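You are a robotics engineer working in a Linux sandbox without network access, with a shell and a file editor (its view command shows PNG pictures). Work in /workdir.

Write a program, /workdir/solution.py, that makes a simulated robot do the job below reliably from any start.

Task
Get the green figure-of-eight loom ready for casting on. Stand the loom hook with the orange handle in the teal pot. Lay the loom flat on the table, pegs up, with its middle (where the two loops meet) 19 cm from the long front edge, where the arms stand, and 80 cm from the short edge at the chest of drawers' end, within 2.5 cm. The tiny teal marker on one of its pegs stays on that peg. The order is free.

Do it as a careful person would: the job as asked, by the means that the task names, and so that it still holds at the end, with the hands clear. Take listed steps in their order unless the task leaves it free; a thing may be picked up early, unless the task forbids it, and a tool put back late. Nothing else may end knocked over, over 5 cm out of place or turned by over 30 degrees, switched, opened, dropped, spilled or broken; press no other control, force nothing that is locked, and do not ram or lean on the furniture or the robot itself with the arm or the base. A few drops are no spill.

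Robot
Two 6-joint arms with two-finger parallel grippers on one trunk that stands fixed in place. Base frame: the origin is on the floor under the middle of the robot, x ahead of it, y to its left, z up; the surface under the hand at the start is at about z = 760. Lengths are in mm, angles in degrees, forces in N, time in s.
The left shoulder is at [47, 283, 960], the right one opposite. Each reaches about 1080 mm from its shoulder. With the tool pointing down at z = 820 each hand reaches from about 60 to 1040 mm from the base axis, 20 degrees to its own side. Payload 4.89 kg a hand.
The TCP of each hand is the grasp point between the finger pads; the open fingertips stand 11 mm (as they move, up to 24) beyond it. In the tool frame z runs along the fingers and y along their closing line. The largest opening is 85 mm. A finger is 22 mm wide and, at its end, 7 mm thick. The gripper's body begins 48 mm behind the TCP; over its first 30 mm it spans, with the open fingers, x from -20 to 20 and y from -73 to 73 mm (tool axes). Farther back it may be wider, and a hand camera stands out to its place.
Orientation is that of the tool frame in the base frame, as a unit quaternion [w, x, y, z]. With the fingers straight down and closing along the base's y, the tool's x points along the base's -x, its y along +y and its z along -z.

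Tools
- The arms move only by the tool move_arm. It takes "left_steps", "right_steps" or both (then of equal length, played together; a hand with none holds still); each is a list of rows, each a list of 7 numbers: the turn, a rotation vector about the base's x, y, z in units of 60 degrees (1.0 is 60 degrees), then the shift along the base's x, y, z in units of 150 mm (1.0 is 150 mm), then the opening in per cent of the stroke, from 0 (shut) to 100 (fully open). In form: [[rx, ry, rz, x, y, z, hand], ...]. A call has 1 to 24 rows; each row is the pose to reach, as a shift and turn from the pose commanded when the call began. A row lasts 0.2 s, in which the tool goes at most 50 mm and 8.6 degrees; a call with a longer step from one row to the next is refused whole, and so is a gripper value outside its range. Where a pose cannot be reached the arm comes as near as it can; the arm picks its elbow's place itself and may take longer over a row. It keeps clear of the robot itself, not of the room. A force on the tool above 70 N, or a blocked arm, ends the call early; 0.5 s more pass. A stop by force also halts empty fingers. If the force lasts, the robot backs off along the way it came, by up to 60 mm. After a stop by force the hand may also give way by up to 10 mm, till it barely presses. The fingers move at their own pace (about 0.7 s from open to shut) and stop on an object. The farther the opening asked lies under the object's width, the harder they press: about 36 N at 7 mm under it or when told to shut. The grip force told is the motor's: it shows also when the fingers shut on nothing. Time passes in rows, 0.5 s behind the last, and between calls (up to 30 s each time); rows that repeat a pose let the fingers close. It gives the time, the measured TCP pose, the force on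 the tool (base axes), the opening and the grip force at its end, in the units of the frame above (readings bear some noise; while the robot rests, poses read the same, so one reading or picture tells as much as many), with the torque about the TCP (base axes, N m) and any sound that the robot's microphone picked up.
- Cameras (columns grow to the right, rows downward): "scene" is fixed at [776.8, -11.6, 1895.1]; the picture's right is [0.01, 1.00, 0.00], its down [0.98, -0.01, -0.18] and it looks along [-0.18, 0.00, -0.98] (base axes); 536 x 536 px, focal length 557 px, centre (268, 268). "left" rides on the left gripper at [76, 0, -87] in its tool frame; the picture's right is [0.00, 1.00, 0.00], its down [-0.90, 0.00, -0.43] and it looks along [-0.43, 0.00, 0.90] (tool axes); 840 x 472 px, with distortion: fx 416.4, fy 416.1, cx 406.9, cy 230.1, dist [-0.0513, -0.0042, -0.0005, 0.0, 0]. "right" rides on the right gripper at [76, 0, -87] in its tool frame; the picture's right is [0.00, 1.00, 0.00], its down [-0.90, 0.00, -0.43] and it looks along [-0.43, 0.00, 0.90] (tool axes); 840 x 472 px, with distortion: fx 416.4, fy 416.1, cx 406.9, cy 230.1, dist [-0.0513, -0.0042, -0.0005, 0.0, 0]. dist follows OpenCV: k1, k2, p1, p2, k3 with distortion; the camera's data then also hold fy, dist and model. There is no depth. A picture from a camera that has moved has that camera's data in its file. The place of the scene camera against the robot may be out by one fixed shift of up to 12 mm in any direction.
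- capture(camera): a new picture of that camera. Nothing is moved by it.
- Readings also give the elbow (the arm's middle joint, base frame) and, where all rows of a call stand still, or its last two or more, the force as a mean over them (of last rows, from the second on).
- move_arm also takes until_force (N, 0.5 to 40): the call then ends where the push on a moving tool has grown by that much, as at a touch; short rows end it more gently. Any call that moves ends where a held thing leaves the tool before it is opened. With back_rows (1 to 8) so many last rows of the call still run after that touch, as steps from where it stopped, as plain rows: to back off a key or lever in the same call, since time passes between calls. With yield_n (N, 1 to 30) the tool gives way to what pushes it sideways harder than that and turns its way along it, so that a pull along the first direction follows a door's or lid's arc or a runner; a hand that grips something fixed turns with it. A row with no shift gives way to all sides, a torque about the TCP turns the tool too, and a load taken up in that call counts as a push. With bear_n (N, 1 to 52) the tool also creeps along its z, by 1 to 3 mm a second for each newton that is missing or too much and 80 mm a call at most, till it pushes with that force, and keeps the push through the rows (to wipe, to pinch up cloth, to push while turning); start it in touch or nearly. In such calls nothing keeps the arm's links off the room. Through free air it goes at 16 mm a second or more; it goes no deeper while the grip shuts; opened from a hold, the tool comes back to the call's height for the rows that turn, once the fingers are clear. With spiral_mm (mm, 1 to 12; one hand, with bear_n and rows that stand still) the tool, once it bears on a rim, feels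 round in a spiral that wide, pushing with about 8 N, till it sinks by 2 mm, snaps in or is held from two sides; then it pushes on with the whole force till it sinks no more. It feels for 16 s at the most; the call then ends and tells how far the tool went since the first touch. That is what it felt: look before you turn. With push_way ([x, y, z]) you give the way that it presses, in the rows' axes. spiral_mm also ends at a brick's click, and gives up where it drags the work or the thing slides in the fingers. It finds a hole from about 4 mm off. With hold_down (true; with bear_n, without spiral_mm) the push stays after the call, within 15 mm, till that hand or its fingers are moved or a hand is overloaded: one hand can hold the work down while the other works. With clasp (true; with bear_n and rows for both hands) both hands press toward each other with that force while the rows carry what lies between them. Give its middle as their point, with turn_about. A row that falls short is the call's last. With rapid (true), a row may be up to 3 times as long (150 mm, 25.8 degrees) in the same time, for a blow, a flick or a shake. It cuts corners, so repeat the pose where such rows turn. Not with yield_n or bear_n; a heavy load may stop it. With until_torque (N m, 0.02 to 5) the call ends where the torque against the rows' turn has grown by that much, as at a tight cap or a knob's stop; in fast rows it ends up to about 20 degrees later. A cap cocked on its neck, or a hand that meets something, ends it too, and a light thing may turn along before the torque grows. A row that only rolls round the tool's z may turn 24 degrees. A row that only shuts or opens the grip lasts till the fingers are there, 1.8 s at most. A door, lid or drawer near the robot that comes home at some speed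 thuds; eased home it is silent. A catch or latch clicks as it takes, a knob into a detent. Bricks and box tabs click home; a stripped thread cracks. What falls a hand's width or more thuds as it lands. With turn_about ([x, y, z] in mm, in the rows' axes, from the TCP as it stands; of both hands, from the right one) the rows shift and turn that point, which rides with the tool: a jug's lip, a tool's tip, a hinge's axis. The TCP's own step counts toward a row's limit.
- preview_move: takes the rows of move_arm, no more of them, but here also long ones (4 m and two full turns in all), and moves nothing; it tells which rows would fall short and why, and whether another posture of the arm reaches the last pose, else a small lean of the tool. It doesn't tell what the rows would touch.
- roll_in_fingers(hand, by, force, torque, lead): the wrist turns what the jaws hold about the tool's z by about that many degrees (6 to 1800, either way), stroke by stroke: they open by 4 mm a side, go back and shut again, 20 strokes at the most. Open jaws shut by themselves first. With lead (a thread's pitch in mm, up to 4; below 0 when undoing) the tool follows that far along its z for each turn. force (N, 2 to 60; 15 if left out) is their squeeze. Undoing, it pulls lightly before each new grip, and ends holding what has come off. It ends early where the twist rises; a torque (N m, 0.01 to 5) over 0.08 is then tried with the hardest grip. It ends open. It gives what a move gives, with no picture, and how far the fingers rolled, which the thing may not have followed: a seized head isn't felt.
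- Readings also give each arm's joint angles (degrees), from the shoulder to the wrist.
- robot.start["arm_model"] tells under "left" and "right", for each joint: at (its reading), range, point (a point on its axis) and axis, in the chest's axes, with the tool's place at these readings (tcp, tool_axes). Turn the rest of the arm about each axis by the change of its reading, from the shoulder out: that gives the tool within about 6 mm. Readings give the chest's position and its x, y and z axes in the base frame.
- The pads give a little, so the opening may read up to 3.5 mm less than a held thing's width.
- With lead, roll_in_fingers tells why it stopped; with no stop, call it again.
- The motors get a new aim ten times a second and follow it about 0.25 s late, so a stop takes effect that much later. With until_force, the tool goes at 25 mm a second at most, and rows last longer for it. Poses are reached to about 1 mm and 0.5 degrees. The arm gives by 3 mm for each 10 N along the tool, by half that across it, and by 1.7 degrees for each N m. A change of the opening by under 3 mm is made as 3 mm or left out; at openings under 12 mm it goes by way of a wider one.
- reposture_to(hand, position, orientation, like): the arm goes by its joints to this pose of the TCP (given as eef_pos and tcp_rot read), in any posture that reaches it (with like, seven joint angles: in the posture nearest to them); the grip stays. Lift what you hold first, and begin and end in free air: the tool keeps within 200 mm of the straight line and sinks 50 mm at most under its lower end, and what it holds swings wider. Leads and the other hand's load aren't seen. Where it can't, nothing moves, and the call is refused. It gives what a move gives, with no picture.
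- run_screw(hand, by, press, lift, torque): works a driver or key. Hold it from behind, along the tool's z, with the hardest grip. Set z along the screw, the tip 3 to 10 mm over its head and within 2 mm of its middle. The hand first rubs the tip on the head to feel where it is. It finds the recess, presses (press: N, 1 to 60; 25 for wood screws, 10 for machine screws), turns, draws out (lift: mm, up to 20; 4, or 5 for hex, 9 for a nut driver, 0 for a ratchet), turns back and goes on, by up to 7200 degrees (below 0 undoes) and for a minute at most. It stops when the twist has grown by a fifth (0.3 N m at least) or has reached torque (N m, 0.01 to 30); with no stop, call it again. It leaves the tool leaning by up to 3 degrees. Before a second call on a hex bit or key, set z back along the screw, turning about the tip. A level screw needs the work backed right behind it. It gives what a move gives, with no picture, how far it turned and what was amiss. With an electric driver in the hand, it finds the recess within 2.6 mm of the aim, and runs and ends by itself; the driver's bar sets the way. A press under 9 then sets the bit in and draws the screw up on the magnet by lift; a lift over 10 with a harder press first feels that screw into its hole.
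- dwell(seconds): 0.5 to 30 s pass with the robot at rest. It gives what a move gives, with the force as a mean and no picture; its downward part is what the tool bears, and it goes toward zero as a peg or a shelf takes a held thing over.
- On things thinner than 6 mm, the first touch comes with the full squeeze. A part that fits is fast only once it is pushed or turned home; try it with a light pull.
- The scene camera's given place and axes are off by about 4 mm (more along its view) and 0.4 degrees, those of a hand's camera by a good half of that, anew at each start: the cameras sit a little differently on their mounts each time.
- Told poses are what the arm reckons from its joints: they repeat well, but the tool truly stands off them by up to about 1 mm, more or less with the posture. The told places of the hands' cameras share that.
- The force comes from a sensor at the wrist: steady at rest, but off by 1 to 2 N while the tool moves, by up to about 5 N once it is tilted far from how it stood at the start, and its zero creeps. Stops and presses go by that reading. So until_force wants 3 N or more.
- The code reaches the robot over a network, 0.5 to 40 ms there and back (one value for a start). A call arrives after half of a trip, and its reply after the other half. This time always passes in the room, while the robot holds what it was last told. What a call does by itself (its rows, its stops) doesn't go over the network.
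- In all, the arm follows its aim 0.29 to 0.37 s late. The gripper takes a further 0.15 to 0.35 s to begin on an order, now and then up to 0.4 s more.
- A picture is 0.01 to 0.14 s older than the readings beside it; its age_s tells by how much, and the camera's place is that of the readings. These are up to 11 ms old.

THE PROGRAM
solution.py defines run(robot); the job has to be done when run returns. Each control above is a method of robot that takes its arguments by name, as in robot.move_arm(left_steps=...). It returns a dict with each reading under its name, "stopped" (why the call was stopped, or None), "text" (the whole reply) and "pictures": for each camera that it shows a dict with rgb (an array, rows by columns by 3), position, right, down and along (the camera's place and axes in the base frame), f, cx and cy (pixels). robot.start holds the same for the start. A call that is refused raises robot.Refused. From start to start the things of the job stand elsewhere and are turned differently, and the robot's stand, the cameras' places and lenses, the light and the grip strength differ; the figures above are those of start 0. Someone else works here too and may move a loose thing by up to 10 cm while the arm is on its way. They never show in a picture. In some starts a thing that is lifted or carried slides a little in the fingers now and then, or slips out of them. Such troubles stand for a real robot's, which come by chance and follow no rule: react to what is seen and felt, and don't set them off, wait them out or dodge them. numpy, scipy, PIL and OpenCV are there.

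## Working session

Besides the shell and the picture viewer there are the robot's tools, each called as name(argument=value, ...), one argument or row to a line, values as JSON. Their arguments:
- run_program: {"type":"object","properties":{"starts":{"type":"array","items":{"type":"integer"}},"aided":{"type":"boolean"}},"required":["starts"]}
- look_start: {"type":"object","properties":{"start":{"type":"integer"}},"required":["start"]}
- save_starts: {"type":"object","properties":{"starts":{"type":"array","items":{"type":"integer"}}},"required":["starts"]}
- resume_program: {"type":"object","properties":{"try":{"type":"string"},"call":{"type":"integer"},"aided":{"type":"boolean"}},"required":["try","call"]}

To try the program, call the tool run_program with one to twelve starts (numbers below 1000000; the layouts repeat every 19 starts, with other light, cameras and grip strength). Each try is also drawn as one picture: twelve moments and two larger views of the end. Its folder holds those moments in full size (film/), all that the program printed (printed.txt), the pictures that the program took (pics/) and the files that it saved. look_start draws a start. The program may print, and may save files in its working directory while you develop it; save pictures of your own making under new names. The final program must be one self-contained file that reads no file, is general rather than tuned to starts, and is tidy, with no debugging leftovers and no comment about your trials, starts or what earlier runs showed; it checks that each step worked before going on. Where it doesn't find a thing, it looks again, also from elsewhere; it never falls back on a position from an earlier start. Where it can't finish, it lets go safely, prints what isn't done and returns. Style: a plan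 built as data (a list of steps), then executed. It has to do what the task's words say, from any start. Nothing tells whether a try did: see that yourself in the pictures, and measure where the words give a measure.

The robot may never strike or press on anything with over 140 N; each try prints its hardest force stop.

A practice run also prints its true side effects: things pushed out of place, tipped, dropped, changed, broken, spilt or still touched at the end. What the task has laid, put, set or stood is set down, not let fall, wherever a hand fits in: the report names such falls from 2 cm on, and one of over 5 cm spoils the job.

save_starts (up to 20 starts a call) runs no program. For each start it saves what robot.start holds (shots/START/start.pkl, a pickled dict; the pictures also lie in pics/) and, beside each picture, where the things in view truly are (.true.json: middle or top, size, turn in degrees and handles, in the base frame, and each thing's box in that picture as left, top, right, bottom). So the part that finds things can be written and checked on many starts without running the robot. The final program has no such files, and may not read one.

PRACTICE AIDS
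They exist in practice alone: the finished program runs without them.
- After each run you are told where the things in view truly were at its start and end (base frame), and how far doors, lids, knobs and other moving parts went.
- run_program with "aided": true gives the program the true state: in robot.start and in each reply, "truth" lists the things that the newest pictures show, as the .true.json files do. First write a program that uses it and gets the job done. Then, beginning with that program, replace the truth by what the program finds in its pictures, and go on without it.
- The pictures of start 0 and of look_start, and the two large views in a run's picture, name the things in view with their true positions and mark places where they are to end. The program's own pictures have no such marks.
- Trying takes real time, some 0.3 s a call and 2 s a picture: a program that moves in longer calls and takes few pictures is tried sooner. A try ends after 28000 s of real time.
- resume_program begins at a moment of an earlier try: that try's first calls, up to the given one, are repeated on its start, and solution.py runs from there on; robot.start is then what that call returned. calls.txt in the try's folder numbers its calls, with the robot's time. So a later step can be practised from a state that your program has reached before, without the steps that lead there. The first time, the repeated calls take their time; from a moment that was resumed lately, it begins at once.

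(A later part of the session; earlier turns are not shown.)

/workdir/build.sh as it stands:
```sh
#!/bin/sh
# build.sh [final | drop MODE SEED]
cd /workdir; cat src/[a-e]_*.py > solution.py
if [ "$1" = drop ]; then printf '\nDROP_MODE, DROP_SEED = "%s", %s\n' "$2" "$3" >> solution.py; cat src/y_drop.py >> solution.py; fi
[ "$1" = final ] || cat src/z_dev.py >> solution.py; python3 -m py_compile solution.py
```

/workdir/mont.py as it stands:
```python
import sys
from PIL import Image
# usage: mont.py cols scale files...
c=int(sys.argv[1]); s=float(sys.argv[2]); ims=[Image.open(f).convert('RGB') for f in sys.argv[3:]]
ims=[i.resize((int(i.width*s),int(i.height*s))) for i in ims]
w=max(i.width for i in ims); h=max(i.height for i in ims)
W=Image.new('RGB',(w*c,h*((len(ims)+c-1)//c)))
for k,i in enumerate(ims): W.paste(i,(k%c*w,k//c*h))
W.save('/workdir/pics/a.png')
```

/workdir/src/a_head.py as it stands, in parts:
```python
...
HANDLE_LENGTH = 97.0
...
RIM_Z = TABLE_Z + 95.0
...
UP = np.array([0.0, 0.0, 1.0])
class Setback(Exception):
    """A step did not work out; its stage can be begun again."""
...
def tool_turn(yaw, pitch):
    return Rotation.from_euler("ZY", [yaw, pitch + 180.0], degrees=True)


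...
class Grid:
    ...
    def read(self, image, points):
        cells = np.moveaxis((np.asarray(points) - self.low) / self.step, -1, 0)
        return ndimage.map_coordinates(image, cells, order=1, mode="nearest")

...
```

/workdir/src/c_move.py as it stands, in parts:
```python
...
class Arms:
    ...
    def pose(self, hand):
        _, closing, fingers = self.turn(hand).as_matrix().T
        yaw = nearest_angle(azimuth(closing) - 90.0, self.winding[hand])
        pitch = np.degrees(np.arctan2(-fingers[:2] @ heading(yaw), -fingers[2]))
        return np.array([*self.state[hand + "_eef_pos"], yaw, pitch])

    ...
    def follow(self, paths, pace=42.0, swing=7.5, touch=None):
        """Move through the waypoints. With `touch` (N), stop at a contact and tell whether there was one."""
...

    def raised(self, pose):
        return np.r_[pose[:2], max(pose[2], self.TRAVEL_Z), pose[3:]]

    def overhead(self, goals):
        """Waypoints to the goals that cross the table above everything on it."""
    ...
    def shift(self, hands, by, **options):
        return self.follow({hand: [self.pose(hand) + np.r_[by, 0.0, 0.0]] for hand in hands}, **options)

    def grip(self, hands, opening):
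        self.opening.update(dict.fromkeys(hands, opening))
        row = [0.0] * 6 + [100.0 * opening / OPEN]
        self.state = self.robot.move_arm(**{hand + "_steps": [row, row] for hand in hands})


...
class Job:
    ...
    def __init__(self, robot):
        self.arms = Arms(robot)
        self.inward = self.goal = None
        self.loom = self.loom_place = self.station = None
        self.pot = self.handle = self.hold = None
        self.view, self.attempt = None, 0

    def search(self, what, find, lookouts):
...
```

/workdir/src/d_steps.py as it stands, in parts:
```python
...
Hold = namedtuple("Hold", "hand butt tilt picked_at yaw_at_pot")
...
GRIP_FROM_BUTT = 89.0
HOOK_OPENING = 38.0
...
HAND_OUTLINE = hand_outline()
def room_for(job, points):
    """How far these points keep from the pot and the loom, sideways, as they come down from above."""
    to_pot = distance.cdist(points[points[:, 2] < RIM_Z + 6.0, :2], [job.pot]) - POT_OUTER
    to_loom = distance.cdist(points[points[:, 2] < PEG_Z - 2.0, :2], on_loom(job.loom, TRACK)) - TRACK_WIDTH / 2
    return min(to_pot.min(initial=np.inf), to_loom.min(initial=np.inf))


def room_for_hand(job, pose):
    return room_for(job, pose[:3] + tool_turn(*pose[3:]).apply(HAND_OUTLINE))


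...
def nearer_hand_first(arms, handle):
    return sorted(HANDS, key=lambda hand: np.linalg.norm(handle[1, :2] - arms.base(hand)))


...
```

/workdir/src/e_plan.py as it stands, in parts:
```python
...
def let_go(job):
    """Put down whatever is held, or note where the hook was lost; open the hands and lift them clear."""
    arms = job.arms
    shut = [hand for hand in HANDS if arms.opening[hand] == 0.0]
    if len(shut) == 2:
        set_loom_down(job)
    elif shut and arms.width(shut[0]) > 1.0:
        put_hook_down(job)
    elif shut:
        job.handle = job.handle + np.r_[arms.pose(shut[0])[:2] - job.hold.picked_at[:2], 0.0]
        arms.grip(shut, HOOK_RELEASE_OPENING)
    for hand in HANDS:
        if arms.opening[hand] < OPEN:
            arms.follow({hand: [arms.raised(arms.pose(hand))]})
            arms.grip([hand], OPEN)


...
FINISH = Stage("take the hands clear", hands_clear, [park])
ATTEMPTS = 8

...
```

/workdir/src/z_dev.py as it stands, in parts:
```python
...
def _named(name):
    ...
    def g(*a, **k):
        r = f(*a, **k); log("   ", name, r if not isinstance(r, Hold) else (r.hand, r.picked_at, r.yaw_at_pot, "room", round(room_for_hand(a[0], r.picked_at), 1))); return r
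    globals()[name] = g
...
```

```bash
cd /workdir && cat src/d_steps.py
```

```text
# ---------------------------------------------------------------- the table

def measure_table(job):
    """Find the front edge and the short edge, and from them the place for the loom's middle."""
    arms = job.arms
    x, y = [(470.0, -480.0), (380.0, -620.0), (560.0, -400.0), (440.0, -780.0)][job.attempt % 4]
    arms.travel(left=camera_pose([x, 230.0, 1260.0]), right=camera_pose([x, y, 1260.0]))
    views = [arms.look(hand) for hand in HANDS]
    edge = find_front_edge(views)
    corner = None if edge is None else find_corner(views[1], *edge)
    if corner is None:
        raise Setback("the table's corner was not seen")
    job.inward = edge[1]
    job.goal = corner + FROM_FRONT_EDGE * job.inward + FROM_SHORT_EDGE * turned(job.inward, 90.0)
    job.loom, job.pot = find_loom(views), find_pot(views[1])


def table_measured(job):
    return job.goal is not None


# ---------------------------------------------------------------- the loom

LOOM_OPENING = 68.0
LOOM_RELEASE_OPENING = 62.0
LOOM_LIFT = 16.0
GRIP_STATIONS = ((150, -72), (115, -72), (185, -66), (150, 73), (115, 71))


def loom_in_place(job):
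    job.loom = job.search("the loom", lambda view: find_loom([view]), job.lookouts(job.loom, 410.0))
    if job.handle is None:
        job.handle = find_handle(job.view)
    aim = job.goal if job.loom_place is None else job.loom_place[:2]
    return np.linalg.norm(job.loom[:2] - job.goal) < 15.0 and np.linalg.norm(job.loom[:2] - aim) < 8.0


def loom_grips(loom, station, z):
    """Both hands' poses astride the track, at a station and at its opposite."""
    index = np.argmin(np.linalg.norm(TRACK - station, axis=1))
    places = sorted((on_loom(loom, side * TRACK[index]) for side in (1, -1)), key=lambda place: -place[1])
    yaw = nearest_angle(azimuth(TRACK_NORMALS[index]) + loom[2] + 90.0, -80.0, 180.0)
    return {hand: np.array([*place, z, yaw, 0.0]) for hand, place in zip(HANDS, places)}


def finger_places(grips):
    spots = np.array(list(itertools.product((-10.0, 0.0, 10.0), (-42.0, -36.0, 36.0, 42.0))))
    return np.vstack([pose[:2] + turned(spots, pose[3]) for pose in grips.values()])


def choose_place(job):
    """Turn the loom's place about its middle so that it has room on all sides."""
    arms, along = job.arms, turned(job.inward, 90.0)
    arms.travel(**{hand: camera_pose(at_height(job.goal + reach * along, 1160.0), 0.0, 10.0)
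                   for hand, reach in zip(HANDS, (220.0, -260.0))})
    views = [arms.look(hand) for hand in HANDS]
    pots = [pot for pot in map(find_pot, views) if pot is not None]
    job.pot = pots[-1] if pots else job.pot
    grid = Grid(job.goal - 380.0, job.goal + 380.0, 1.0)
    room = clearance_map(views, grid, job.loom)
    room = np.minimum(room, (grid.points - job.goal) @ job.inward + FROM_FRONT_EDGE + 10.0)
    body, parallel = beside_track(-22.0, 0.0, 22.0), nearest_angle(azimuth(along), job.loom[2], 180.0)

    def merit(place):
        clear = grid.read(room, on_loom(place, body)).min()
        if job.pot is not None:
            swept = np.vstack([on_loom(pose, body) for pose in np.linspace(job.loom, place, 8)[1:]])
            gap = np.linalg.norm(swept - job.pot, axis=1).min() - POT_OUTER
            clear = min(clear, gap if gap > 6.0 else 10.0 * gap - 54.0)
        return min(clear, 20.0) - 0.05 * abs(place[2] - parallel) - 1.2 * np.linalg.norm(place[:2] - job.goal)

    nudges = [np.zeros(2), *(8.0 * heading(angle) for angle in range(0, 360, 45))]
    job.loom_place = max((np.r_[job.goal + nudge, parallel + turn] for nudge in nudges for turn in range(-44, 45, 2)),
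                         key=merit)
    if merit(job.loom_place) < -30.0:
        raise Setback("the pot stands in the loom's place")


def fingers_fit(job, station, views):
    grid = Grid(job.loom[:2] - 320.0, job.loom[:2] + 320.0, 1.0)
    places = finger_places(loom_grips(job.loom, station, TABLE_Z))
    return not views or grid.read(clearance_map(views, grid, job.loom), places).min() > 2.0


def choose_station(job, views):
    arms = job.arms
    for station in np.roll(GRIP_STATIONS, -(job.attempt // 3), axis=0):
        grips = loom_grips(job.loom, station, TABLE_Z + 25.0)
        if fingers_fit(job, station, views) and arms.reaches(arms.overhead(grips)):
            return station
    raise Setback("no free grip on the loom is in reach")


def hover_over_loom(job):
    """Bring both hands over the track, and follow the loom if it lies elsewhere by then."""
    arms, views = job.arms, []
    for _ in range(4):
        job.station = choose_station(job, views)
        arms.travel(**loom_grips(job.loom, job.station, TABLE_Z + 125.0))
        views = [arms.look(hand) for hand in HANDS]
        loom = find_loom(views)
        if loom is None:
            raise Setback("the loom was not seen under the hands")
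        loom[2] = nearest_angle(loom[2], job.loom[2], 180.0)
        change, job.loom = loom - job.loom, loom
        if np.linalg.norm(change[:2]) < 12.0 and abs(change[2]) < 4.0 and fingers_fit(job, job.station, views):
            return
    raise Setback("the loom did not stay in one place")


def hands_on_loom(arms):
    return [hand for hand in HANDS if abs(arms.width(hand) - TRACK_WIDTH) < 7.0]


def confirm_loom_held(arms):
    if len(hands_on_loom(arms)) < 2:
        raise Setback("the loom is not in both hands")


def grip_loom(job):
    arms = job.arms
    grips = loom_grips(job.loom, job.station, TABLE_Z + 1.5 + fingertip_reach(TRACK_WIDTH))
    arms.opening = dict.fromkeys(HANDS, LOOM_OPENING)
    arms.follow({hand: [pose + [0, 0, 70, 0, 0], pose + [0, 0, 42, 0, 0]] for hand, pose in grips.items()}, pace=20.0)
    if arms.follow({hand: [pose] for hand, pose in grips.items()}, pace=3.0, touch=6.0):
        raise Setback("a finger came down on something beside the loom")
    arms.grip(HANDS, 0.0)
    confirm_loom_held(arms)


def carry_loom(job):
    """Carry the loom level and low. It rises as it starts off, so that it leaves what leans on it."""
    arms = job.arms
    start = {hand: arms.pose(hand) for hand in HANDS}
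    way = job.loom_place - job.loom
    length = max(np.linalg.norm(way[:2]) + 3.0 * abs(way[2]), 1.0)
    path = {hand: [] for hand in HANDS}
    for done in np.linspace(0.0, 1.0, int(length / 12.0) + 3):
        lift = np.clip((done * length - 12.0) * 0.5, 0.8, LOOM_LIFT)
        for hand, pose in start.items():
            place = job.loom[:2] + done * way[:2] + turned(pose[:2] - job.loom[:2], done * way[2])
            path[hand].append(np.array([*place, pose[2] + lift, pose[3] + done * way[2], pose[4]]))
    arms.follow(path, pace=15.0)
    confirm_loom_held(arms)
    job.loom = job.loom_place


def set_loom_down(job):
    """Lower the loom till it touches and let go. A hand that has lost the track opens first."""
    arms = job.arms
    holding = hands_on_loom(arms)
    if len(holding) == 1:
        arms.grip([other(holding[0])], LOOM_RELEASE_OPENING)
    if holding:
        height = min(arms.pose(hand)[2] for hand in holding) - TABLE_Z - fingertip_reach(TRACK_WIDTH)
        arms.shift(holding, -max(height - 0.5, 0.0) * UP, pace=1.2, touch=4.0)
    arms.grip(HANDS, LOOM_RELEASE_OPENING)
    arms.shift(HANDS, 70.0 * UP, pace=15.0)
    arms.grip(HANDS, OPEN)


# ---------------------------------------------------------------- picking up the hook

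Hold = namedtuple("Hold", "hand butt tilt picked_at yaw_at_pot")
Hold.__doc__ = """A grip on the hook: the handle's butt in the tool frame, the hand's pitch at which the hook
is level, the hand's pose at the table, and its yaw at the pot (None if the grip is no good for the pot)."""

GRIP_FROM_BUTT = 89.0
HOOK_OPENING = 38.0
HOOK_RELEASE_OPENING = 26.0
OVER_THE_RIM = np.array([0.0, 0.0, 112.0, 0.0, 0.0])


def hand_outline():
    """Points on the fingers (open for the hook), the gripper's body and the camera, in the tool frame."""
    square = np.array([(u, v) for u, v in itertools.product(np.linspace(-1, 1, 9), repeat=2) if 1 in (abs(u), abs(v))])
    depth, across, along = np.array([(-140, 40, 45), (-80, 38, 66), (-65, 20, 66), (-28, 18, 52),
                                     (-12, 12, 32), (23, 11, 26)], float).T
    gripper = [at_height(square * [np.interp(z, depth, across), np.interp(z, depth, along)], z)
               for z in np.linspace(depth[0], depth[-1], 34)]
    camera = [at_height(square * 24.0, z) + CAMERA_IN_TOOL for z in (-24.0, -4.0, 16.0)]
    return np.vstack(gripper + camera)


HAND_OUTLINE = hand_outline()


def room_for(job, points):
    """How far these points keep from the pot and the loom, sideways, as they come down from above."""
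    to_pot = distance.cdist(points[points[:, 2] < RIM_Z + 6.0, :2], [job.pot]) - POT_OUTER
    to_loom = distance.cdist(points[points[:, 2] < PEG_Z - 2.0, :2], on_loom(job.loom, TRACK)) - TRACK_WIDTH / 2
    return min(to_pot.min(initial=np.inf), to_loom.min(initial=np.inf))


def room_for_hand(job, pose):
    return room_for(job, pose[:3] + tool_turn(*pose[3:]).apply(HAND_OUTLINE))


def hook_line(handle):
    """Points along the whole hook, from its butt to its tip."""
    return handle[0] + np.linspace(0.0, HOOK_LENGTH / HANDLE_LENGTH, 15)[:, None] * (handle[1] - handle[0])


def hook_grip(arms, hand, handle, pitch):
    """The hold with the fingertips' lower corner just under the handle, near its second end."""
    butt, neck = handle
    middle, along = (butt + neck) / 2, (neck - butt) / np.linalg.norm(neck - butt)
    yaw = arms.wrist_yaw(hand, azimuth(along), neck)
    corner = [-FINGER_HALF_WIDTH, 0.0, fingertip_reach(0.0)]
    pose = tool_pose(middle + (GRIP_FROM_BUTT - HANDLE_LENGTH / 2) * along - 4.7 * UP, yaw, pitch, corner)
    butt_in_tool = tool_turn(yaw, pitch).inv().apply(middle - HANDLE_LENGTH / 2 * along - pose[:3])
    return Hold(hand, butt_in_tool, pitch + np.degrees(np.arcsin(along[2])), pose, None)


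def hook_lookout(handle, hold):
    """A pose over the hook, turned as for the grip, that has all of it in view between the fingers."""
    yaw, pitch = hold.picked_at[3:]
    eye = handle.mean(axis=0) + np.r_[-48.0 * heading(yaw), 215.0]
    return camera_pose(eye, yaw, CAMERA_SLANT - min(pitch, 8.0))


def way_to_grip(arms, handle, hold):
    return [*arms.overhead({hold.hand: hook_lookout(handle, hold)})[hold.hand],
            hold.picked_at + OVER_THE_RIM, hold.picked_at]


def nearer_hand_first(arms, handle):
    return sorted(HANDS, key=lambda hand: np.linalg.norm(handle[1, :2] - arms.base(hand)))


def grip_for_pot(job, handle, room=8.0):
    """A grip at the neck, with the fingers leaning toward the butt so as to follow it into the pot, or None."""
    arms = job.arms
    for pitch, hand in itertools.product((26.0, 16.0), nearer_hand_first(arms, handle)):
        hold = hook_grip(arms, hand, handle, pitch)
        way = way_to_grip(arms, handle, hold)
        if room_for_hand(job, hold.picked_at) < room or not arms.reaches({hand: way}):
            continue
        ahead = azimuth(job.pot - arms.base(hand))
        yaws = ahead + np.array([-20.0, 30.0, -70.0, 70.0]) * (1.0 if hand == "left" else -1.0)
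        for yaw in yaws[np.argsort(abs(yaws - hold.picked_at[3]) + 1.2 * abs(yaws - ahead))]:
            hold = hold._replace(yaw_at_pot=yaw)
            if arms.reaches({hand: [*way, *(pot_pose(hold, job.pot, z) for z in (HOVER_Z, POT_FLOOR_Z))]}):
                return hold
    return None


def any_grip(job, handle):
    """The grip, at either end of the handle, that is in reach and has the most room."""
    arms = job.arms
    choices = itertools.product((26.0, 12.0, 0.0, 40.0), (handle, handle[::-1]), nearer_hand_first(arms, handle))
    holds = [hook_grip(arms, hand, ends, pitch) for pitch, ends, hand in choices]
    rooms = [min(room_for_hand(job, hold.picked_at), 14.0) for hold in holds]
    for room, hold in sorted(zip(rooms, holds), key=lambda choice: -choice[0]):
        if arms.reaches({hold.hand: way_to_grip(arms, handle, hold)}):
            return hold
    raise Setback("the hook is out of reach")


def find_hook(job):
    last_seen = None if job.handle is None else job.handle.mean(axis=0)
    job.handle = job.search("the hook", find_handle, job.lookouts(last_seen, 330.0))


def hover_over_hook(job):
    """Look at the hook from two places close by, and choose the grip."""
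    arms = job.arms
    far = [hand for hand in HANDS if np.linalg.norm(arms.pose(hand)[:2] - job.handle[1, :2]) > 250.0]
    if far:
        arms.travel(**{hand: parking(hand) for hand in far})
    job.hold = grip_for_pot(job, job.handle) or any_grip(job, job.handle)
    for _ in range(4):
        hand, pose = job.hold.hand, hook_lookout(job.handle, job.hold)
        from_pot, aside = pose[:2] - job.pot, heading(pose[3] + 90.0)
        toward = from_pot if np.linalg.norm(from_pot) < 200.0 else arms.base(hand) - pose[:2]
        beside = pose + np.r_[np.copysign(65.0, toward @ aside) * aside, 0.0, 0.0, 0.0]
        arms.travel(**{other(hand): parking(other(hand)), hand: beside})
        side_view = arms.look(hand)
        arms.follow({hand: [pose]})
        handle = find_handle_in_depth(arms.look(hand), side_view)
        if handle is None:
            raise Setback("the hook was not seen under the hand")
        change, job.handle = np.linalg.norm((handle - job.handle)[:, :2], axis=1).max(), handle
        job.hold = grip_for_pot(job, handle) or any_grip(job, handle)
        if change < 25.0 and job.hold.hand == hand and abs(job.hold.picked_at[3] - pose[3]) < 30.0:
            return
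    raise Setback("the hook did not stay in one place")


def confirm_hook_held(job):
    if not 6.0 < job.arms.width(job.hold.hand) < 16.0:
        raise Setback("the hook is not in the hand")


def grip_hook(job):
    """Feel for what the hook lies on, shut the fingers just above that, and lift a little."""
    arms, hand, pose = job.arms, job.hold.hand, job.hold.picked_at
    arms.follow({hand: [pose + OVER_THE_RIM]}, pace=20.0)
    arms.grip([hand], HOOK_OPENING)
    touched = arms.follow({hand: [pose + [0, 0, 6, 0, 0]]}, pace=5.0, touch=5.0)
    if touched or arms.follow({hand: [pose - [0, 0, 11, 0, 0]]}, pace=0.8, touch=4.0):
        if arms.pose(hand)[2] > pose[2] + 8.0:
            raise Setback("a finger came down on something beside the hook")
        arms.shift([hand], 1.8 * UP)
    arms.grip([hand], 0.0)
    confirm_hook_held(job)
    arms.shift([hand], 22.0 * UP, pace=6.0)
    confirm_hook_held(job)


def put_hook_down(job):
    """Lay the hook where the hold says, and open the fingers."""
    arms, hand, pose = job.arms, job.hold.hand, job.hold.picked_at
    if np.linalg.norm(arms.pose(hand)[:2] - pose[:2]) > 10.0:
        arms.travel(**{other(hand): parking(other(hand))})
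        arms.travel(**{hand: pose + OVER_THE_RIM})
    if not arms.follow({hand: [pose + [0, 0, 6, 0, 0]]}, pace=5.0, touch=4.0):
        arms.follow({hand: [pose - [0, 0, 8, 0, 0]]}, pace=0.8, touch=3.0)
    arms.grip([hand], max(arms.width(hand) + 12.0, HOOK_RELEASE_OPENING))


def lay_hook_aside(job):
    """Carry the hook, low, to a free place near by from which it can be taken for the pot."""
    arms, hand = job.arms, job.hold.hand
    middle, lift = job.handle[:, :2].mean(axis=0), np.array([0.0, 0.0, 45.0, 0.0, 0.0])
    grid = Grid(middle - 300.0, middle + 300.0, 1.0)
    free = clearance_map([job.view], grid, job.loom)
    beyond_loom = job.goal + 220.0 * job.inward
    shifts = [reach * heading(angle) for reach in (70.0, 110.0, 150.0, 200.0) for angle in range(0, 360, 20)]
    for shift in sorted(shifts, key=lambda by: np.linalg.norm(middle + by - beyond_loom) + 1.2 * np.linalg.norm(by)):
        handle = at_height(job.handle[:, :2] + shift, HANDLE_Z)
        pose = job.hold.picked_at + np.r_[shift, HANDLE_Z - job.handle[:, 2].mean(), 0.0, 0.0]
        way = [job.hold.picked_at + lift, pose + lift]
        rooms = [min(room_for_hand(job, at), room_for(job, hook_line(ends + lift[:3])))
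                 for at, ends in zip(np.linspace(*way, 12), np.linspace(job.handle, handle, 12))]
        lies_free = min(grid.read(free, hook_line(handle)[:, :2]).min(), room_for(job, hook_line(handle))) > 20.0
        if not lies_free or room_for_hand(job, pose) < 8.0 or min(rooms) < min(rooms[0] - 1.0, 8.0):
            continue
        if arms.reaches({hand: [*way, pose]}) and grip_for_pot(job, handle, room=20.0):
            job.handle, job.hold = handle, job.hold._replace(picked_at=pose)
            arms.follow({hand: way}, pace=15.0)
            confirm_hook_held(job)
            put_hook_down(job)
            return
    raise Setback("there is no free place for the hook near by")


def make_hook_handy(job):
    """Where the hook cannot be taken the right way for the pot, first lay it on a better place."""
    if job.hold.yaw_at_pot is None:
        for step in (grip_hook, lay_hook_aside, let_go, find_hook, hover_over_hook):
            step(job)
    if job.hold.yaw_at_pot is None:
        raise Setback("the hook cannot be taken for the pot where it lies")


# ---------------------------------------------------------------- standing the hook in the pot

UPRIGHT = 70.0
BUTT_OFF_AXIS = 14.0
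HOVER_Z = RIM_Z + 30.0


def hook_in_pot(job):
    """Whether the handle shows in the pot's mouth without reaching out over its rim."""
    job.pot = job.search("the pot", find_pot, job.lookouts(job.pot, 380.0))
    for points in orange_patches(job.view, RIM_Z * UP, UP, least=60):
        radii = np.linalg.norm(points[:, :2] - job.pot, axis=1)
        if np.median(radii) < POT_INNER and radii.max() < POT_OUTER + 14.0:
            return True
    return False


def hook_pose(hold, butt, yaw, rise):
    """The hand's pose that has the butt at a place and the hook rising from it toward `yaw`."""
    return tool_pose(butt, yaw, hold.tilt - rise, hold.butt)


def pot_pose(hold, pot, z):
    butt = np.r_[pot - BUTT_OFF_AXIS * heading(hold.yaw_at_pot), z]
    return hook_pose(hold, butt, hold.yaw_at_pot, UPRIGHT)


def way_round_loom(job, start):
    """A place near the pot that the butt can get to in a straight line past the loom, or None."""
    def is_open(place):
        line = np.linspace(start, place, 30)
        return ((place - job.goal) @ job.inward > 120.0 - FROM_FRONT_EDGE
                and distance.cdist(line, on_loom(job.loom, TRACK)).min() > 65.0
                and distance.cdist(line, [job.pot]).min() > 190.0)
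    places = Grid(np.minimum(start, job.pot) - 60.0, np.maximum(start, job.pot) + 60.0, 25.0).points.reshape(-1, 2)
    return min(filter(is_open, places), default=None,
               key=lambda place: np.linalg.norm(place - start) + 1.2 * np.linalg.norm(place - job.pot))


def carry_hook(job):
    """Carry the hook low past the loom where there is such a way, then raise it upright over the pot."""
    arms, hold = job.arms, job.hold
    here = arms.pose(hold.hand)
    start = (here[:3] + arms.turn(hold.hand).apply(hold.butt))[:2]
    via = way_round_loom(job, start)
    low_ways = [] if via is None else [
        [hook_pose(hold, np.r_[start + 0.2 * (via - start), TABLE_Z + 30.0], here[3], 22.0),
         hook_pose(hold, np.r_[via, TABLE_Z + 30.0], here[3], rise)] for rise in (22.0, 40.0, 58.0)]
    way = next((way for way in low_ways if arms.reaches({hold.hand: way})), [hold.picked_at + OVER_THE_RIM])
    above = pot_pose(hold, job.pot, HOVER_Z)
    beside = above + np.r_[80.0 * heading(azimuth(way[-1][:2] - job.pot)), 0.0, 0.0, 0.0]
    arms.follow({hold.hand: [*way, beside, above]}, pace=22.0, swing=5.0)
    confirm_hook_held(job)


def sight_held_hook(job, view):
    """The hold as this picture from the side shows it, or None."""
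    arms, hold = job.arms, job.hold
    pose, turn = arms.pose(hold.hand), arms.turn(hold.hand)
    pinch = pose[:3] + turn.apply([0.0, 0.0, 18.0])
    for a, b, width in orange_bars(view, pose[:3], turn.apply([0.0, 1.0, 0.0])):
        top, butt = sorted((a, b), key=lambda end: np.linalg.norm(end - pinch))
        if np.linalg.norm(top - pinch) < 40.0 and 45.0 < np.linalg.norm(top - butt) < 115.0 and width < 32.0:
            rise = np.degrees(np.arctan2((top - butt)[2], (top - butt)[:2] @ heading(pose[3])))
            return hold._replace(butt=turn.inv().apply(butt - pose[:3]), tilt=pose[4] + rise)
    return None


def watching_poses(job, watcher):
    """Poses from which the free hand sees the held hook from the side, and the pot under it."""
    for reach, side in itertools.product((250.0, 370.0), (-65.0, 65.0, -100.0, 100.0, -45.0, 45.0, -128.0, 128.0)):
        eye = np.r_[job.pot + reach * heading(job.hold.yaw_at_pot + side), RIM_Z + 270.0]
        yaw = job.arms.wrist_yaw(watcher, job.hold.yaw_at_pot + side + 180.0, eye)
        pose = camera_pose(eye, yaw, np.degrees(np.arctan(reach / 235.0)))
        if job.arms.reaches(job.arms.overhead({watcher: pose})):
            yield pose


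def aim_at_pot(job):
    """Line the butt up with the pot's mouth while the free hand watches; tell whether it can watch."""
    arms, hand = job.arms, job.hold.hand
    watcher = other(hand)
    for pose in itertools.islice(watching_poses(job, watcher), 4):
        arms.travel(**{watcher: pose})
        for _ in range(4):
            view = arms.look(watcher)
            pot, hold = find_pot(view), sight_held_hook(job, view)
            job.pot = job.pot if pot is None else pot
            job.hold = hold or job.hold
            above = pot_pose(job.hold, job.pot, HOVER_Z)
            error = abs(above - arms.pose(hand))
            arms.follow({hand: [above]}, pace=15.0, swing=4.0)
            confirm_hook_held(job)
            if pot is None or hold is None:
                break
            if error[:3].max() < 8.0 and error[4] < 6.0:
                return True
        arms.travel(**{watcher: parking(watcher)})
    return False


def lower_hook(job):
    """Lower the butt till it touches, and tell whether that is at the depth of the pot's floor."""
    arms, hand = job.arms, job.hold.hand
    pose = pot_pose(job.hold, job.pot, POT_FLOOR_Z)
    if not arms.follow({hand: [pose + [0, 0, 10, 0, 0]]}, pace=5.0, touch=4.0):
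        arms.follow({hand: [pose - [0, 0, 14, 0, 0]]}, pace=0.9, touch=3.0)
    confirm_hook_held(job)
    return arms.pose(hand)[2] < pose[2] + 18.0


def pot_still_there(job):
    pot = find_pot(job.arms.look(other(job.hold.hand)))
    return pot is not None and np.linalg.norm(pot - job.pot) < 15.0


def seat_hook(job):
    for _ in range(3):
        watched = aim_at_pot(job)
        if lower_hook(job) and (not watched or pot_still_there(job)):
            return
        job.arms.follow({job.hold.hand: [pot_pose(job.hold, job.pot, HOVER_Z)]}, pace=10.0)
    raise Setback("the hook did not get down into the pot")


def release_hook(job):
    arms, hand = job.arms, job.hold.hand
    arms.grip([hand], HOOK_RELEASE_OPENING)
    arms.shift([hand], arms.turn(hand).apply([0.0, 0.0, -70.0]) + 10.0 * UP, pace=8.0)
    arms.opening[hand] = OPEN
    arms.follow({hand: [arms.pose(hand) + [0, 0, 90, 0, 0]]})
    arms.travel(**{hand: parking(hand)})
```

```bash
cd /workdir && python3 mont.py 2 0.8 runs/013_start61/pics/216_left.png runs/013_start61/pics/222_left.png runs/013_start65/pics/235_left.png runs/013_start65/pics/242_left.png; grep -n "any_grip\|!!\|DROP" runs/013_start61/log.txt | head -30; grep -n "!!\|DROP" runs/013_start62/log.txt; cat runs/013_start62/printed.txt
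```

```text
36:   !! Setback('a move was stopped: stopped in row 12 (right hand): the held thing left the tool; the commanded pose is now the measured one')
115:DROP at [495.  221.7 834.7 -93.4  25.9]
117:   !! Setback('test drop')
135:    any_grip ('left', array([470.4, 223.8, 784.8, -91.2,   0. ]), None, 'room', np.float64(-12.1))
147:    any_grip ('left', array([472.3, 222.1, 784.8, -91.1,   0. ]), None, 'room', np.float64(-10.3))
153:   !! Setback('a finger came down on something beside the hook')
170:    any_grip ('left', array([470.5, 223.9, 784.8, -91.3,   0. ]), None, 'room', np.float64(-12.0))
182:    any_grip ('left', array([472.3, 222.3, 784.8, -91.2,   0. ]), None, 'room', np.float64(-10.3))
188:   !! Setback('a finger came down on something beside the hook')
205:    any_grip ('left', array([470.5, 223.9, 784.8, -91.3,   0. ]), None, 'room', np.float64(-12.0))
217:    any_grip ('left', array([472.1, 222.3, 784.8, -91.2,   0. ]), None, 'room', np.float64(-10.5))
223:   !! Setback('a finger came down on something beside the hook')
240:    any_grip ('left', array([470.5, 223.8, 784.8, -91.2,   0. ]), None, 'room', np.float64(-12.1))
252:    any_grip ('left', array([472.2, 222.3, 784.8, -91.2,   0. ]), None, 'room', np.float64(-10.3))
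258:   !! Setback('a finger came down on something beside the hook')
275:    any_grip ('left', array([470.8, 224.2, 784.8, -91.3,   0. ]), None, 'room', np.float64(-11.7))
287:    any_grip ('left', array([472.3, 222.3, 784.8, -91.1,   0. ]), None, 'room', np.float64(-10.3))
293:   !! Setback('a finger came down on something beside the hook')
310:    any_grip ('left', array([470.6, 223.9, 784.8, -91.3,   0. ]), None, 'room', np.float64(-12.0))
322:    any_grip ('left', array([472.3, 222.4, 784.8, -91.1,   0. ]), None, 'room', np.float64(-10.3))
328:   !! Setback('a finger came down on something beside the hook')
345:    any_grip ('left', array([470.5, 223.7, 784.8, -91.3,   0. ]), None, 'room', np.float64(-12.1))
357:    any_grip ('left', array([472.4, 222.2, 784.8, -91.1,   0. ]), None, 'room', np.float64(-10.2))
363:   !! Setback('a finger came down on something beside the hook')
36:   !! Setback('a move was stopped: stopped in row 8 (left hand): the held thing left the tool; the commanded pose is now the measured one')
65:   !! Setback('a move was stopped: stopped in row 10 (left hand): the held thing left the tool; the commanded pose is now the measured one')
94:   !! Setback('a move was stopped: stopped in row 13 (right hand): the held thing left the tool; the commanded pose is now the measured one')
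143:DROP at [615.9 -85.5 834.3 -60.7  26.4]
145:   !! Setback('test drop')
235:   !! Setback('a move was stopped: stopped in row 8 (left hand): the held thing left the tool; the commanded pose is now the measured one')
329:   !! Setback('a move was stopped: stopped in row 10 (left hand): the held thing left the tool; the commanded pose is now the measured one')
369:   !! Setback('a move was stopped: stopped in row 4 (right hand): the held thing left the tool; the commanded pose is now the measured one')
411:   !! Setback('a move was stopped: stopped in row 4 (right hand): the held thing left the tool; the commanded pose is now the measured one')
lay the loom in its place: a move was stopped: stopped in row 8 (left hand): the held thing left the tool; the commanded pose is now the measured one
lay the loom in its place: a move was stopped: stopped in row 10 (left hand): the held thing left the tool; the commanded pose is now the measured one
lay the loom in its place: a move was stopped: stopped in row 13 (right hand): the held thing left the tool; the commanded pose is now the measured one
test drop at [615.9 -85.5 834.3 -60.7  26.4]
stand the hook in the pot: test drop
stand the hook in the pot: a move was stopped: stopped in row 8 (left hand): the held thing left the tool; the commanded pose is now the measured one
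stand the hook in the pot: a move was stopped: stopped in row 10 (left hand): the held thing left the tool; the commanded pose is now the measured one
stand the hook in the pot: a move was stopped: stopped in row 4 (right hand): the held thing left the tool; the commanded pose is now the measured one
stand the hook in the pot: an arm fell short of its pose
stand the hook in the pot: an arm fell short of its pose
stand the hook in the pot: a move was stopped: stopped in row 4 (right hand): the held thing left the tool; the commanded pose is now the measured one
Done.
```

View /workdir/pics/a.png

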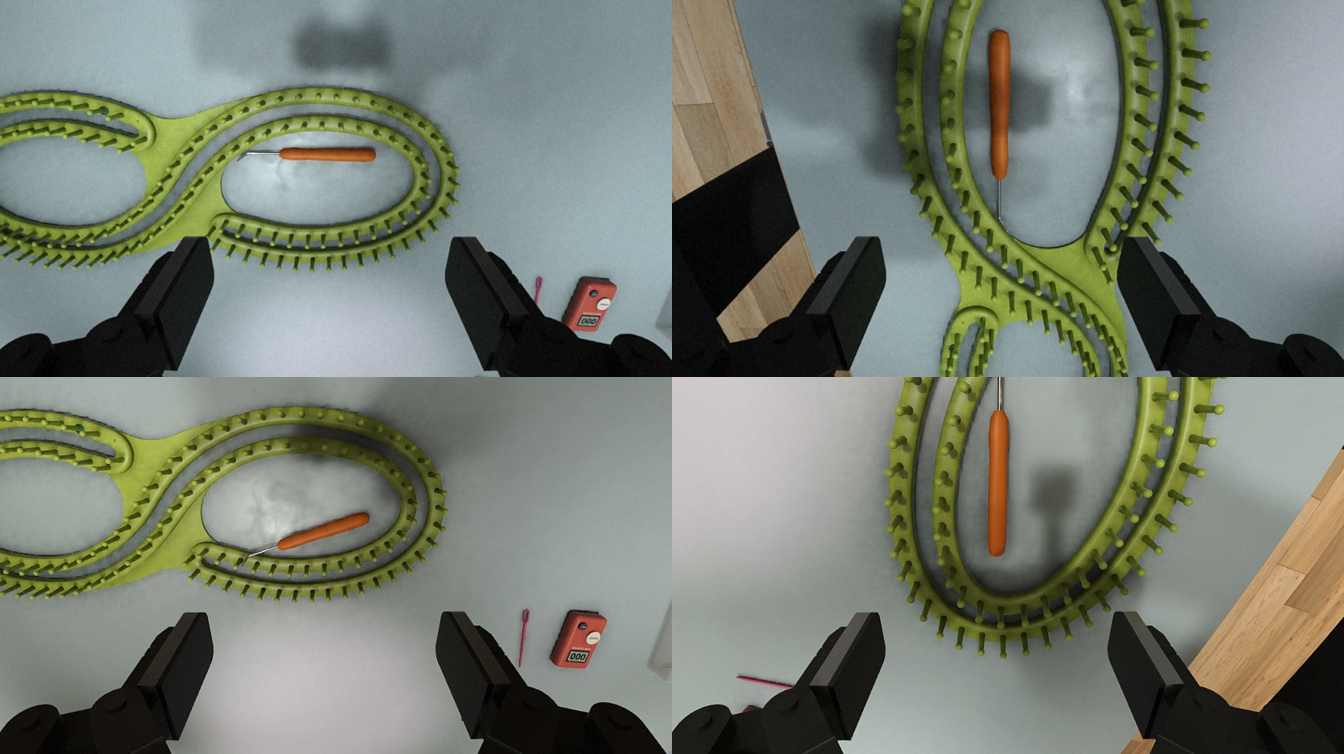

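```bash
cd /workdir && sed -n 335,420p runs/013_start62/log.txt | cut -c1-260
```

```text
   #230 capture {'camera': 'right'}
   pot [ 568.  -371.5]
   -> False goal [548.6 154.8] loom [545.4 157.2  90.1] place [548.6 154.8  90.1] pot [ 568.  -371.5] handle [677.8 -30.8 765.5 763.3 -76.5 765.5] hold ('left', array([75.8, -0. , 44. ]), np.float64(16.0), array([800.1,  77.8, 786.9, -28.1,  16. ]), np.float64
== find_hook t 298.1
   #232 t301.2 r[704.6 -53.1 994.2] w85.1 F[ 0.1  0.1 -0.3]   
   #233 capture {'camera': 'right'}
   shaft [798.7 -44.2 765.5] 0.129
   shaft [714.4  -0.9 765.5] 0.014
   -> None goal [548.6 154.8] loom [545.4 157.2  90.1] place [548.6 154.8  90.1] pot [ 568.  -371.5] handle [714.4  -0.9 765.5 798.7 -44.2 765.5] hold ('left', array([75.8, -0. , 44. ]), np.float64(16.0), array([800.1,  77.8, 786.9, -28.1,  16. ]), np.float64(
== hover_over_hook t 301.2
   #234 t302.5 l[ 430.4  659.2 1169.9] w85.1 F[ 0.1 -0.3  0.2]   
    grip_for_pot ('right', array([793.1, -41.4, 787.2, -27.2,  26. ]), np.float64(-24.54636193590507), 'room', np.float64(130.0))
   #237 t304.7 l[ 429.5  660.2 1170. ] w85.1 F[-0.1  0.  -0.3] r[740.3 -86.9 883.7] w85.1 F[-0.2 -0.5  0.5]   
   #238 capture {'camera': 'right'}
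   #239 t305.7 r[769.2 -29.8 884. ] w85.1 F[ 0.2 -0.6  0.2]   
   #240 capture {'camera': 'right'}
   shaft [800.  -45.1 765.5] 0.076
   shaft [715.   -1.8 765.5] 0.016
   shaft [800.2 -45.2 765.5] 0.233
   shaft [715.1  -1.5 765.5] 0.009
   tri [715.   -1.8 766.5]
   tri [800.1 -45.2 765.5]
    grip_for_pot ('right', array([794.1, -42.2, 787.2, -27. ,  26. ]), np.float64(-24.54636193590507), 'room', np.float64(131.2))
   -> None goal [548.6 154.8] loom [545.4 157.2  90.1] place [548.6 154.8  90.1] pot [ 568.  -371.5] handle [715.   -1.8 765.5 800.  -45.1 765.5] hold ('right', array([71.1, -0. , 58.8]), np.float64(26.0), array([794.1, -42.2, 787.2, -27. ,  26. ]), np.float64
== make_hook_handy t 305.7
   -> None goal [548.6 154.8] loom [545.4 157.2  90.1] place [548.6 154.8  90.1] pot [ 568.  -371.5] handle [715.   -1.8 765.5 800.  -45.1 765.5] hold ('right', array([71.1, -0. , 58.8]), np.float64(26.0), array([794.1, -42.2, 787.2, -27. ,  26. ]), np.float64
== grip_hook t 305.7
   #243 t307.2 r[794.7 -42.4 898.9] w85.1 F[0.1 0.  0.5]   
   #244 t308.8 r[795.1 -42.3 898.9] w38.4 F[-0.1  0.2 -0.1]   
   #245 t313.8 r[793.6 -42.4 794.1] w38.4 F[ 0.2 -0.2  0.7] 5.0  
   #246 t317.3 r[793.6 -42.2 785. ] w38.4 F[ 0.4 -0.3  1. ] 4.0 stopped in row 15 (right hand): the force on the tool changed by as much as was asked; the commanded pose now lies on the row's li 
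   #247 t318.1 r[794.  -42.2 786.8] w38.4 F[0.7 0.3 0.1]   
   #248 t319.7 r[794.1 -42.2 786.6] w11.5 F[ 0.1 -0.2  0.8]   
   #249 t321.3 r[793.7 -42.1 808.5] w0.0 F[ 0.2 -0.1 -0.3]  stopped in row 4 (right hand): the held thing left the tool; the commanded pose is now the measured one 
   !! Setback('a move was stopped: stopped in row 4 (right hand): the held thing left the tool; the commanded pose is now the measured one')
   #250 t322.9 r[793.7 -42.1 808.6] w26.0 F[ 0.3 -0.1 -0.1]   
   #251 t324.3 r[792.2 -42.7 939.5] w26.0 F[ 0.   0.1 -0.1]   ['right hand out of reach, approached as far as the arm can: row 4 (row 4: joint 3 at its end (1 is at the shoulder); short by 31.0 mm and 0.0 degrees)']
   #252 t325.1 r[790.4 -43.5 948.3] w26.0 F[ 0.  -0.2  0.1]   ['right hand out of reach, approached as far as the arm can: row 1 (row 1: joint 3 at its end (1 is at the shoulder); short by 21.0 mm and 1.0 degrees)']
   #253 t325.9 r[788.2 -43.9 958.5] w26.0 F[-0.1  0.5 -0.4]   ['right hand out of reach, approached as far as the arm can: row 1 (row 1: joint 3 at its end (1 is at the shoulder); short by 12.0 mm and 1.0 degrees)']
   #254 t327.9 r[788.3 -43.9 958.8] w85.1 F[ 0.5  0.2 -0.1]   
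== hook_in_pot t 327.9
   #256 t331.1 r[ 538.8 -371.5 1045. ] w85.1 F[ 0.4 -0.2  0. ]   
   #257 capture {'camera': 'right'}
   pot [ 567.5 -371.5]
   -> False goal [548.6 154.8] loom [545.4 157.2  90.1] place [548.6 154.8  90.1] pot [ 567.5 -371.5] handle [714.6  -1.7 765.5 799.5 -45.1 765.5] hold ('right', array([71.1, -0. , 58.8]), np.float64(26.0), array([794.1, -42.2, 787.2, -27. ,  26. ]), np.float6
== find_hook t 331.1
   #259 t334.5 r[740.  -23.3 995. ] w85.1 F[-0.2  0.   0.2]   
   #260 capture {'camera': 'right'}
   shaft [798.2 -48.7 765.5] 0.105
   shaft [716.2  -0.7 765.5] 0.013
   -> None goal [548.6 154.8] loom [545.4 157.2  90.1] place [548.6 154.8  90.1] pot [ 567.5 -371.5] handle [716.2  -0.7 765.5 798.2 -48.7 765.5] hold ('right', array([71.1, -0. , 58.8]), np.float64(26.0), array([794.1, -42.2, 787.2, -27. ,  26. ]), np.float64
== hover_over_hook t 334.5
   #261 t335.7 l[ 430.1  659.8 1170.1] w85.1 F[0.2 0.  0.4]   
    grip_for_pot ('right', array([792.7, -45.5, 787.2, -30.4,  26. ]), np.float64(-24.541021335379178), 'room', np.float64(129.4))
   #264 t338.1 l[ 429.9  659.9 1170.2] w85.1 F[-0.2 -0.5  0.2] r[737.6 -88.6 884.6] w85.1 F[ 0.2 -0.2 -0.1]   
   #265 capture {'camera': 'right'}
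   #266 t339.3 r[770.6 -31.8 882.7] w85.1 F[ 0.5  0.2 -0.1]   
   #267 capture {'camera': 'right'}
   shaft [799.4 -49.9 765.5] 0.154
   shaft [716.8  -1.7 765.5] 0.019
   shaft [799.4 -49.5 765.5] 0.21
   shaft [717.4  -1.3 765.5] 0.005
   tri [716.9  -1.8 767.8]
   tri [798.9 -49.6 766.7]
    grip_for_pot ('right', array([793.7, -46.6, 787.2, -30.2,  26. ]), np.float64(-24.541021335379178), 'room', np.float64(130.7))
   -> None goal [548.6 154.8] loom [545.4 157.2  90.1] place [548.6 154.8  90.1] pot [ 567.5 -371.5] handle [716.8  -1.7 765.5 799.4 -49.9 765.5] hold ('right', array([71.1,  0. , 58.8]), np.float64(26.0), array([793.7, -46.6, 787.2, -30.2,  26. ]), np.float64
== make_hook_handy t 339.3
   -> None goal [548.6 154.8] loom [545.4 157.2  90.1] place [548.6 154.8  90.1] pot [ 567.5 -371.5] handle [716.8  -1.7 765.5 799.4 -49.9 765.5] hold ('right', array([71.1,  0. , 58.8]), np.float64(26.0), array([793.7, -46.6, 787.2, -30.2,  26. ]), np.float64
== grip_hook t 339.3
   #270 t340.6 r[793.4 -46.2 900. ] w85.1 F[ 0.1  0.2 -0.2]   
   #271 t342.2 r[793.5 -46.4 899.6] w37.5 F[ 0.3  0.3 -0.2]   
   #272 t347.2 r[793.7 -46.8 792.5] w37.5 F[ 0.4 -0.4  0.7] 5.0  
   #273 t350.5 r[793.8 -47.1 784.6] w37.5 F[0.3 0.3 1. ] 4.0 stopped in row 14 (right hand): the force on the tool changed by as much as was asked; the commanded pose now lies on the row's li 
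   #274 t351.3 r[794.  -47.1 786.8] w37.5 F[ 0.6 -0.1  0.4]   
   #275 t352.9 r[794.  -47.2 787.2] w11.5 F[ 0.5 -0.1  1.1]   
   #276 t354.3 r[793.7 -47.1 808.5] w0.0 F[0.3 0.3 0.4]  stopped in row 4 (right hand): the held thing left the tool; the commanded pose is now the measured one 
   !! Setback('a move was stopped: stopped in row 4 (right hand): the held thing left the tool; the commanded pose is now the measured one')
   #277 t355.9 r[793.7 -47.1 808.6] w26.0 F[0.1 0.2 0. ]   
   #278 t357.3 r[792.4 -47.7 959.4] w26.0 F[-0.2  0.  -0.6]   ['right hand out of reach, approached as far as the arm can: row 4 (row 4: joint 3 at its end (1 is at the shoulder); short by 11.0 mm and 0.0 degrees)']
   #279 t358.9 r[792.  -47.9 959.7] w84.9 F[ 0.5  0.1 -0.3]   
== hook_in_pot t 358.9
   #281 t361.9 r[ 537.9 -371.6 1044.4] w84.9 F[ 0.5 -0.1 -0.4]   
   #282 capture {'camera': 'right'}
   pot [ 567.5 -371.5]
   -> False goal [548.6 154.8] loom [545.4 157.2  90.1] place [548.6 154.8  90.1] pot [ 567.5 -371.5] handle [716.9  -2.3 765.5 799.5 -50.5 765.5] hold ('right', array([71.1,  0. , 58.8]), np.float64(26.0), array([793.7, -46.6, 787.2, -30.2,  26. ]), np.float6
== find_hook t 361.9
```

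```bash
cd /workdir && cp -r src src_v2 && python3 - <<'EOF'
import re
def sub(path, old, new):
    s = open(path).read()
    assert s.count(old) == 1, (path, old, s.count(old))
    open(path, "w").write(s.replace(old, new))

sub("src/c_move.py", '''    def raised(self, pose):
        return np.r_[pose[:2], max(pose[2], self.TRAVEL_Z), pose[3:]]
''', '''    def raised(self, pose):
        """The pose at the travelling height or above; with little pitch, which keeps far places in reach."""
        return pose if pose[2] >= self.TRAVEL_Z else np.r_[pose[:2], self.TRAVEL_Z, pose[3], min(pose[4], 8.0)]
''')
sub("src/c_move.py", '''        self.view, self.attempt = None, 0
''', '''        self.view, self.attempt, self.blocked = None, 0, []
''')
sub("src/e_plan.py", '''            arms.follow({hand: [arms.raised(arms.pose(hand))]})
''', '''            arms.shift([hand], max(RIM_Z + 44.0 - arms.pose(hand)[2], 0.0) * UP)
''')
sub("src/e_plan.py", "ATTEMPTS = 8", "ATTEMPTS = 10")

D = "src/d_steps.py"
sub(D, '''Hold = namedtuple("Hold", "hand butt tilt picked_at yaw_at_pot")
Hold.__doc__ = """A grip on the hook: the handle's butt in the tool frame, the hand's pitch at which the hook
is level, the hand's pose at the table, and its yaw at the pot (None if the grip is no good for the pot)."""
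''', '''Hold = namedtuple("Hold", "hand butt tilt picked_at opening yaw_at_pot")
Hold.__doc__ = """A grip on the hook: the handle's butt in the tool frame, the hand's pitch at which the hook is
level, the hand's pose and opening at the table, and its yaw at the pot (None if the grip is no good for the pot)."""
''')
sub(D, '''HOOK_OPENING = 38.0
HOOK_RELEASE_OPENING = 26.0
''', '''HOOK_OPENING = 38.0
NARROW_OPENING = 26.0
''')
sub(D, '''def hand_outline():
    """Points on the fingers (open for the hook), the gripper's body and the camera, in the tool frame."""''',
'''def hand_outline(opening):
    """Points on the fingers, the gripper's body and the camera, in the tool frame."""''')
sub(D, '''(-28, 18, 52),
                                     (-12, 12, 32), (23, 11, 26)], float).T''', '''(-28, 18, opening / 2 + 33),
                                     (-12, 12, opening / 2 + 13), (23, 11, opening / 2 + 7)], float).T''')
sub(D, "HAND_OUTLINE = hand_outline()", "HAND_OUTLINES = {opening: hand_outline(opening) for opening in (HOOK_OPENING, NARROW_OPENING)}")
sub(D, '''def room_for_hand(job, pose):
    return room_for(job, pose[:3] + tool_turn(*pose[3:]).apply(HAND_OUTLINE))
''', '''def room_for_hand(job, pose, opening):
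    """The hand's room at a pose; it counts as less for each time that a finger has met something there."""
    room = room_for(job, pose[:3] + tool_turn(*pose[3:]).apply(HAND_OUTLINES[opening]))
    met = sum(np.linalg.norm(pose[:3] - place) < 12.0 for place in job.blocked)
    return min(room, 0.0) - 8.0 * met if met else room
''')
sub(D, '''def hook_grip(arms, hand, handle, pitch):
    """The hold with the fingertips' lower corner just under the handle, near its second end."""''',
'''def hook_grip(arms, hand, handle, pitch, from_butt=GRIP_FROM_BUTT, opening=HOOK_OPENING):
    """The hold with the fingertips' lower corner just under the handle, so far from its first end."""''')
sub(D, "middle + (GRIP_FROM_BUTT - HANDLE_LENGTH / 2) * along", "middle + (from_butt - HANDLE_LENGTH / 2) * along")
sub(D, "pitch + np.degrees(np.arcsin(along[2])), pose, None)", "pitch + np.degrees(np.arcsin(along[2])), pose, opening, None)")
sub(D, "if room_for_hand(job, hold.picked_at) < room or", "if room_for_hand(job, hold.picked_at, hold.opening) < room or")
sub(D, '''    """The grip, at either end of the handle, that is in reach and has the most room."""
    arms = job.arms
    choices = itertools.product((26.0, 12.0, 0.0, 40.0), (handle, handle[::-1]), nearer_hand_first(arms, handle))
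    holds = [hook_grip(arms, hand, ends, pitch) for pitch, ends, hand in choices]
    rooms = [min(room_for_hand(job, hold.picked_at), 14.0) for hold in holds]
''', '''    """The grip, anywhere along the handle, that is in reach and has the most room."""
    arms = job.arms
    choices = itertools.product((68.0, 48.0, GRIP_FROM_BUTT), (12.0, 0.0, 26.0, 40.0), (handle, handle[::-1]),
                                nearer_hand_first(arms, handle))
    holds = [hook_grip(arms, hand, ends, pitch, from_butt, NARROW_OPENING) for from_butt, pitch, ends, hand in choices]
    rooms = [min(room_for_hand(job, hold.picked_at, hold.opening), 14.0) for hold in holds]
''')
sub(D, "    arms.grip([hand], HOOK_OPENING)\n", "    arms.grip([hand], job.hold.opening)\n")
sub(D, '''            raise Setback("a finger came down on something beside the hook")''', '''            job.blocked.append(pose[:3])
            raise Setback("a finger came down on something beside the hook")''')
sub(D, "rooms = [min(room_for_hand(job, at), room_for", "rooms = [min(room_for_hand(job, at, NARROW_OPENING), room_for")
sub(D, "room_for_hand(job, pose) < 8.0 or", "room_for_hand(job, pose, NARROW_OPENING) < 8.0 or")
for p in (D, "src/e_plan.py"):
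    s = open(p).read().replace("HOOK_RELEASE_OPENING", "NARROW_OPENING"); open(p, "w").write(s)
sub("src/z_dev.py", "room_for_hand(a[0], r.picked_at)", "room_for_hand(a[0], r.picked_at, r.opening)")
EOF
./build.sh drop loom 2; awk 'length>120' src/[a-e]_*.py; python3 -c "import solution" && echo ok
```

```text
ok
```

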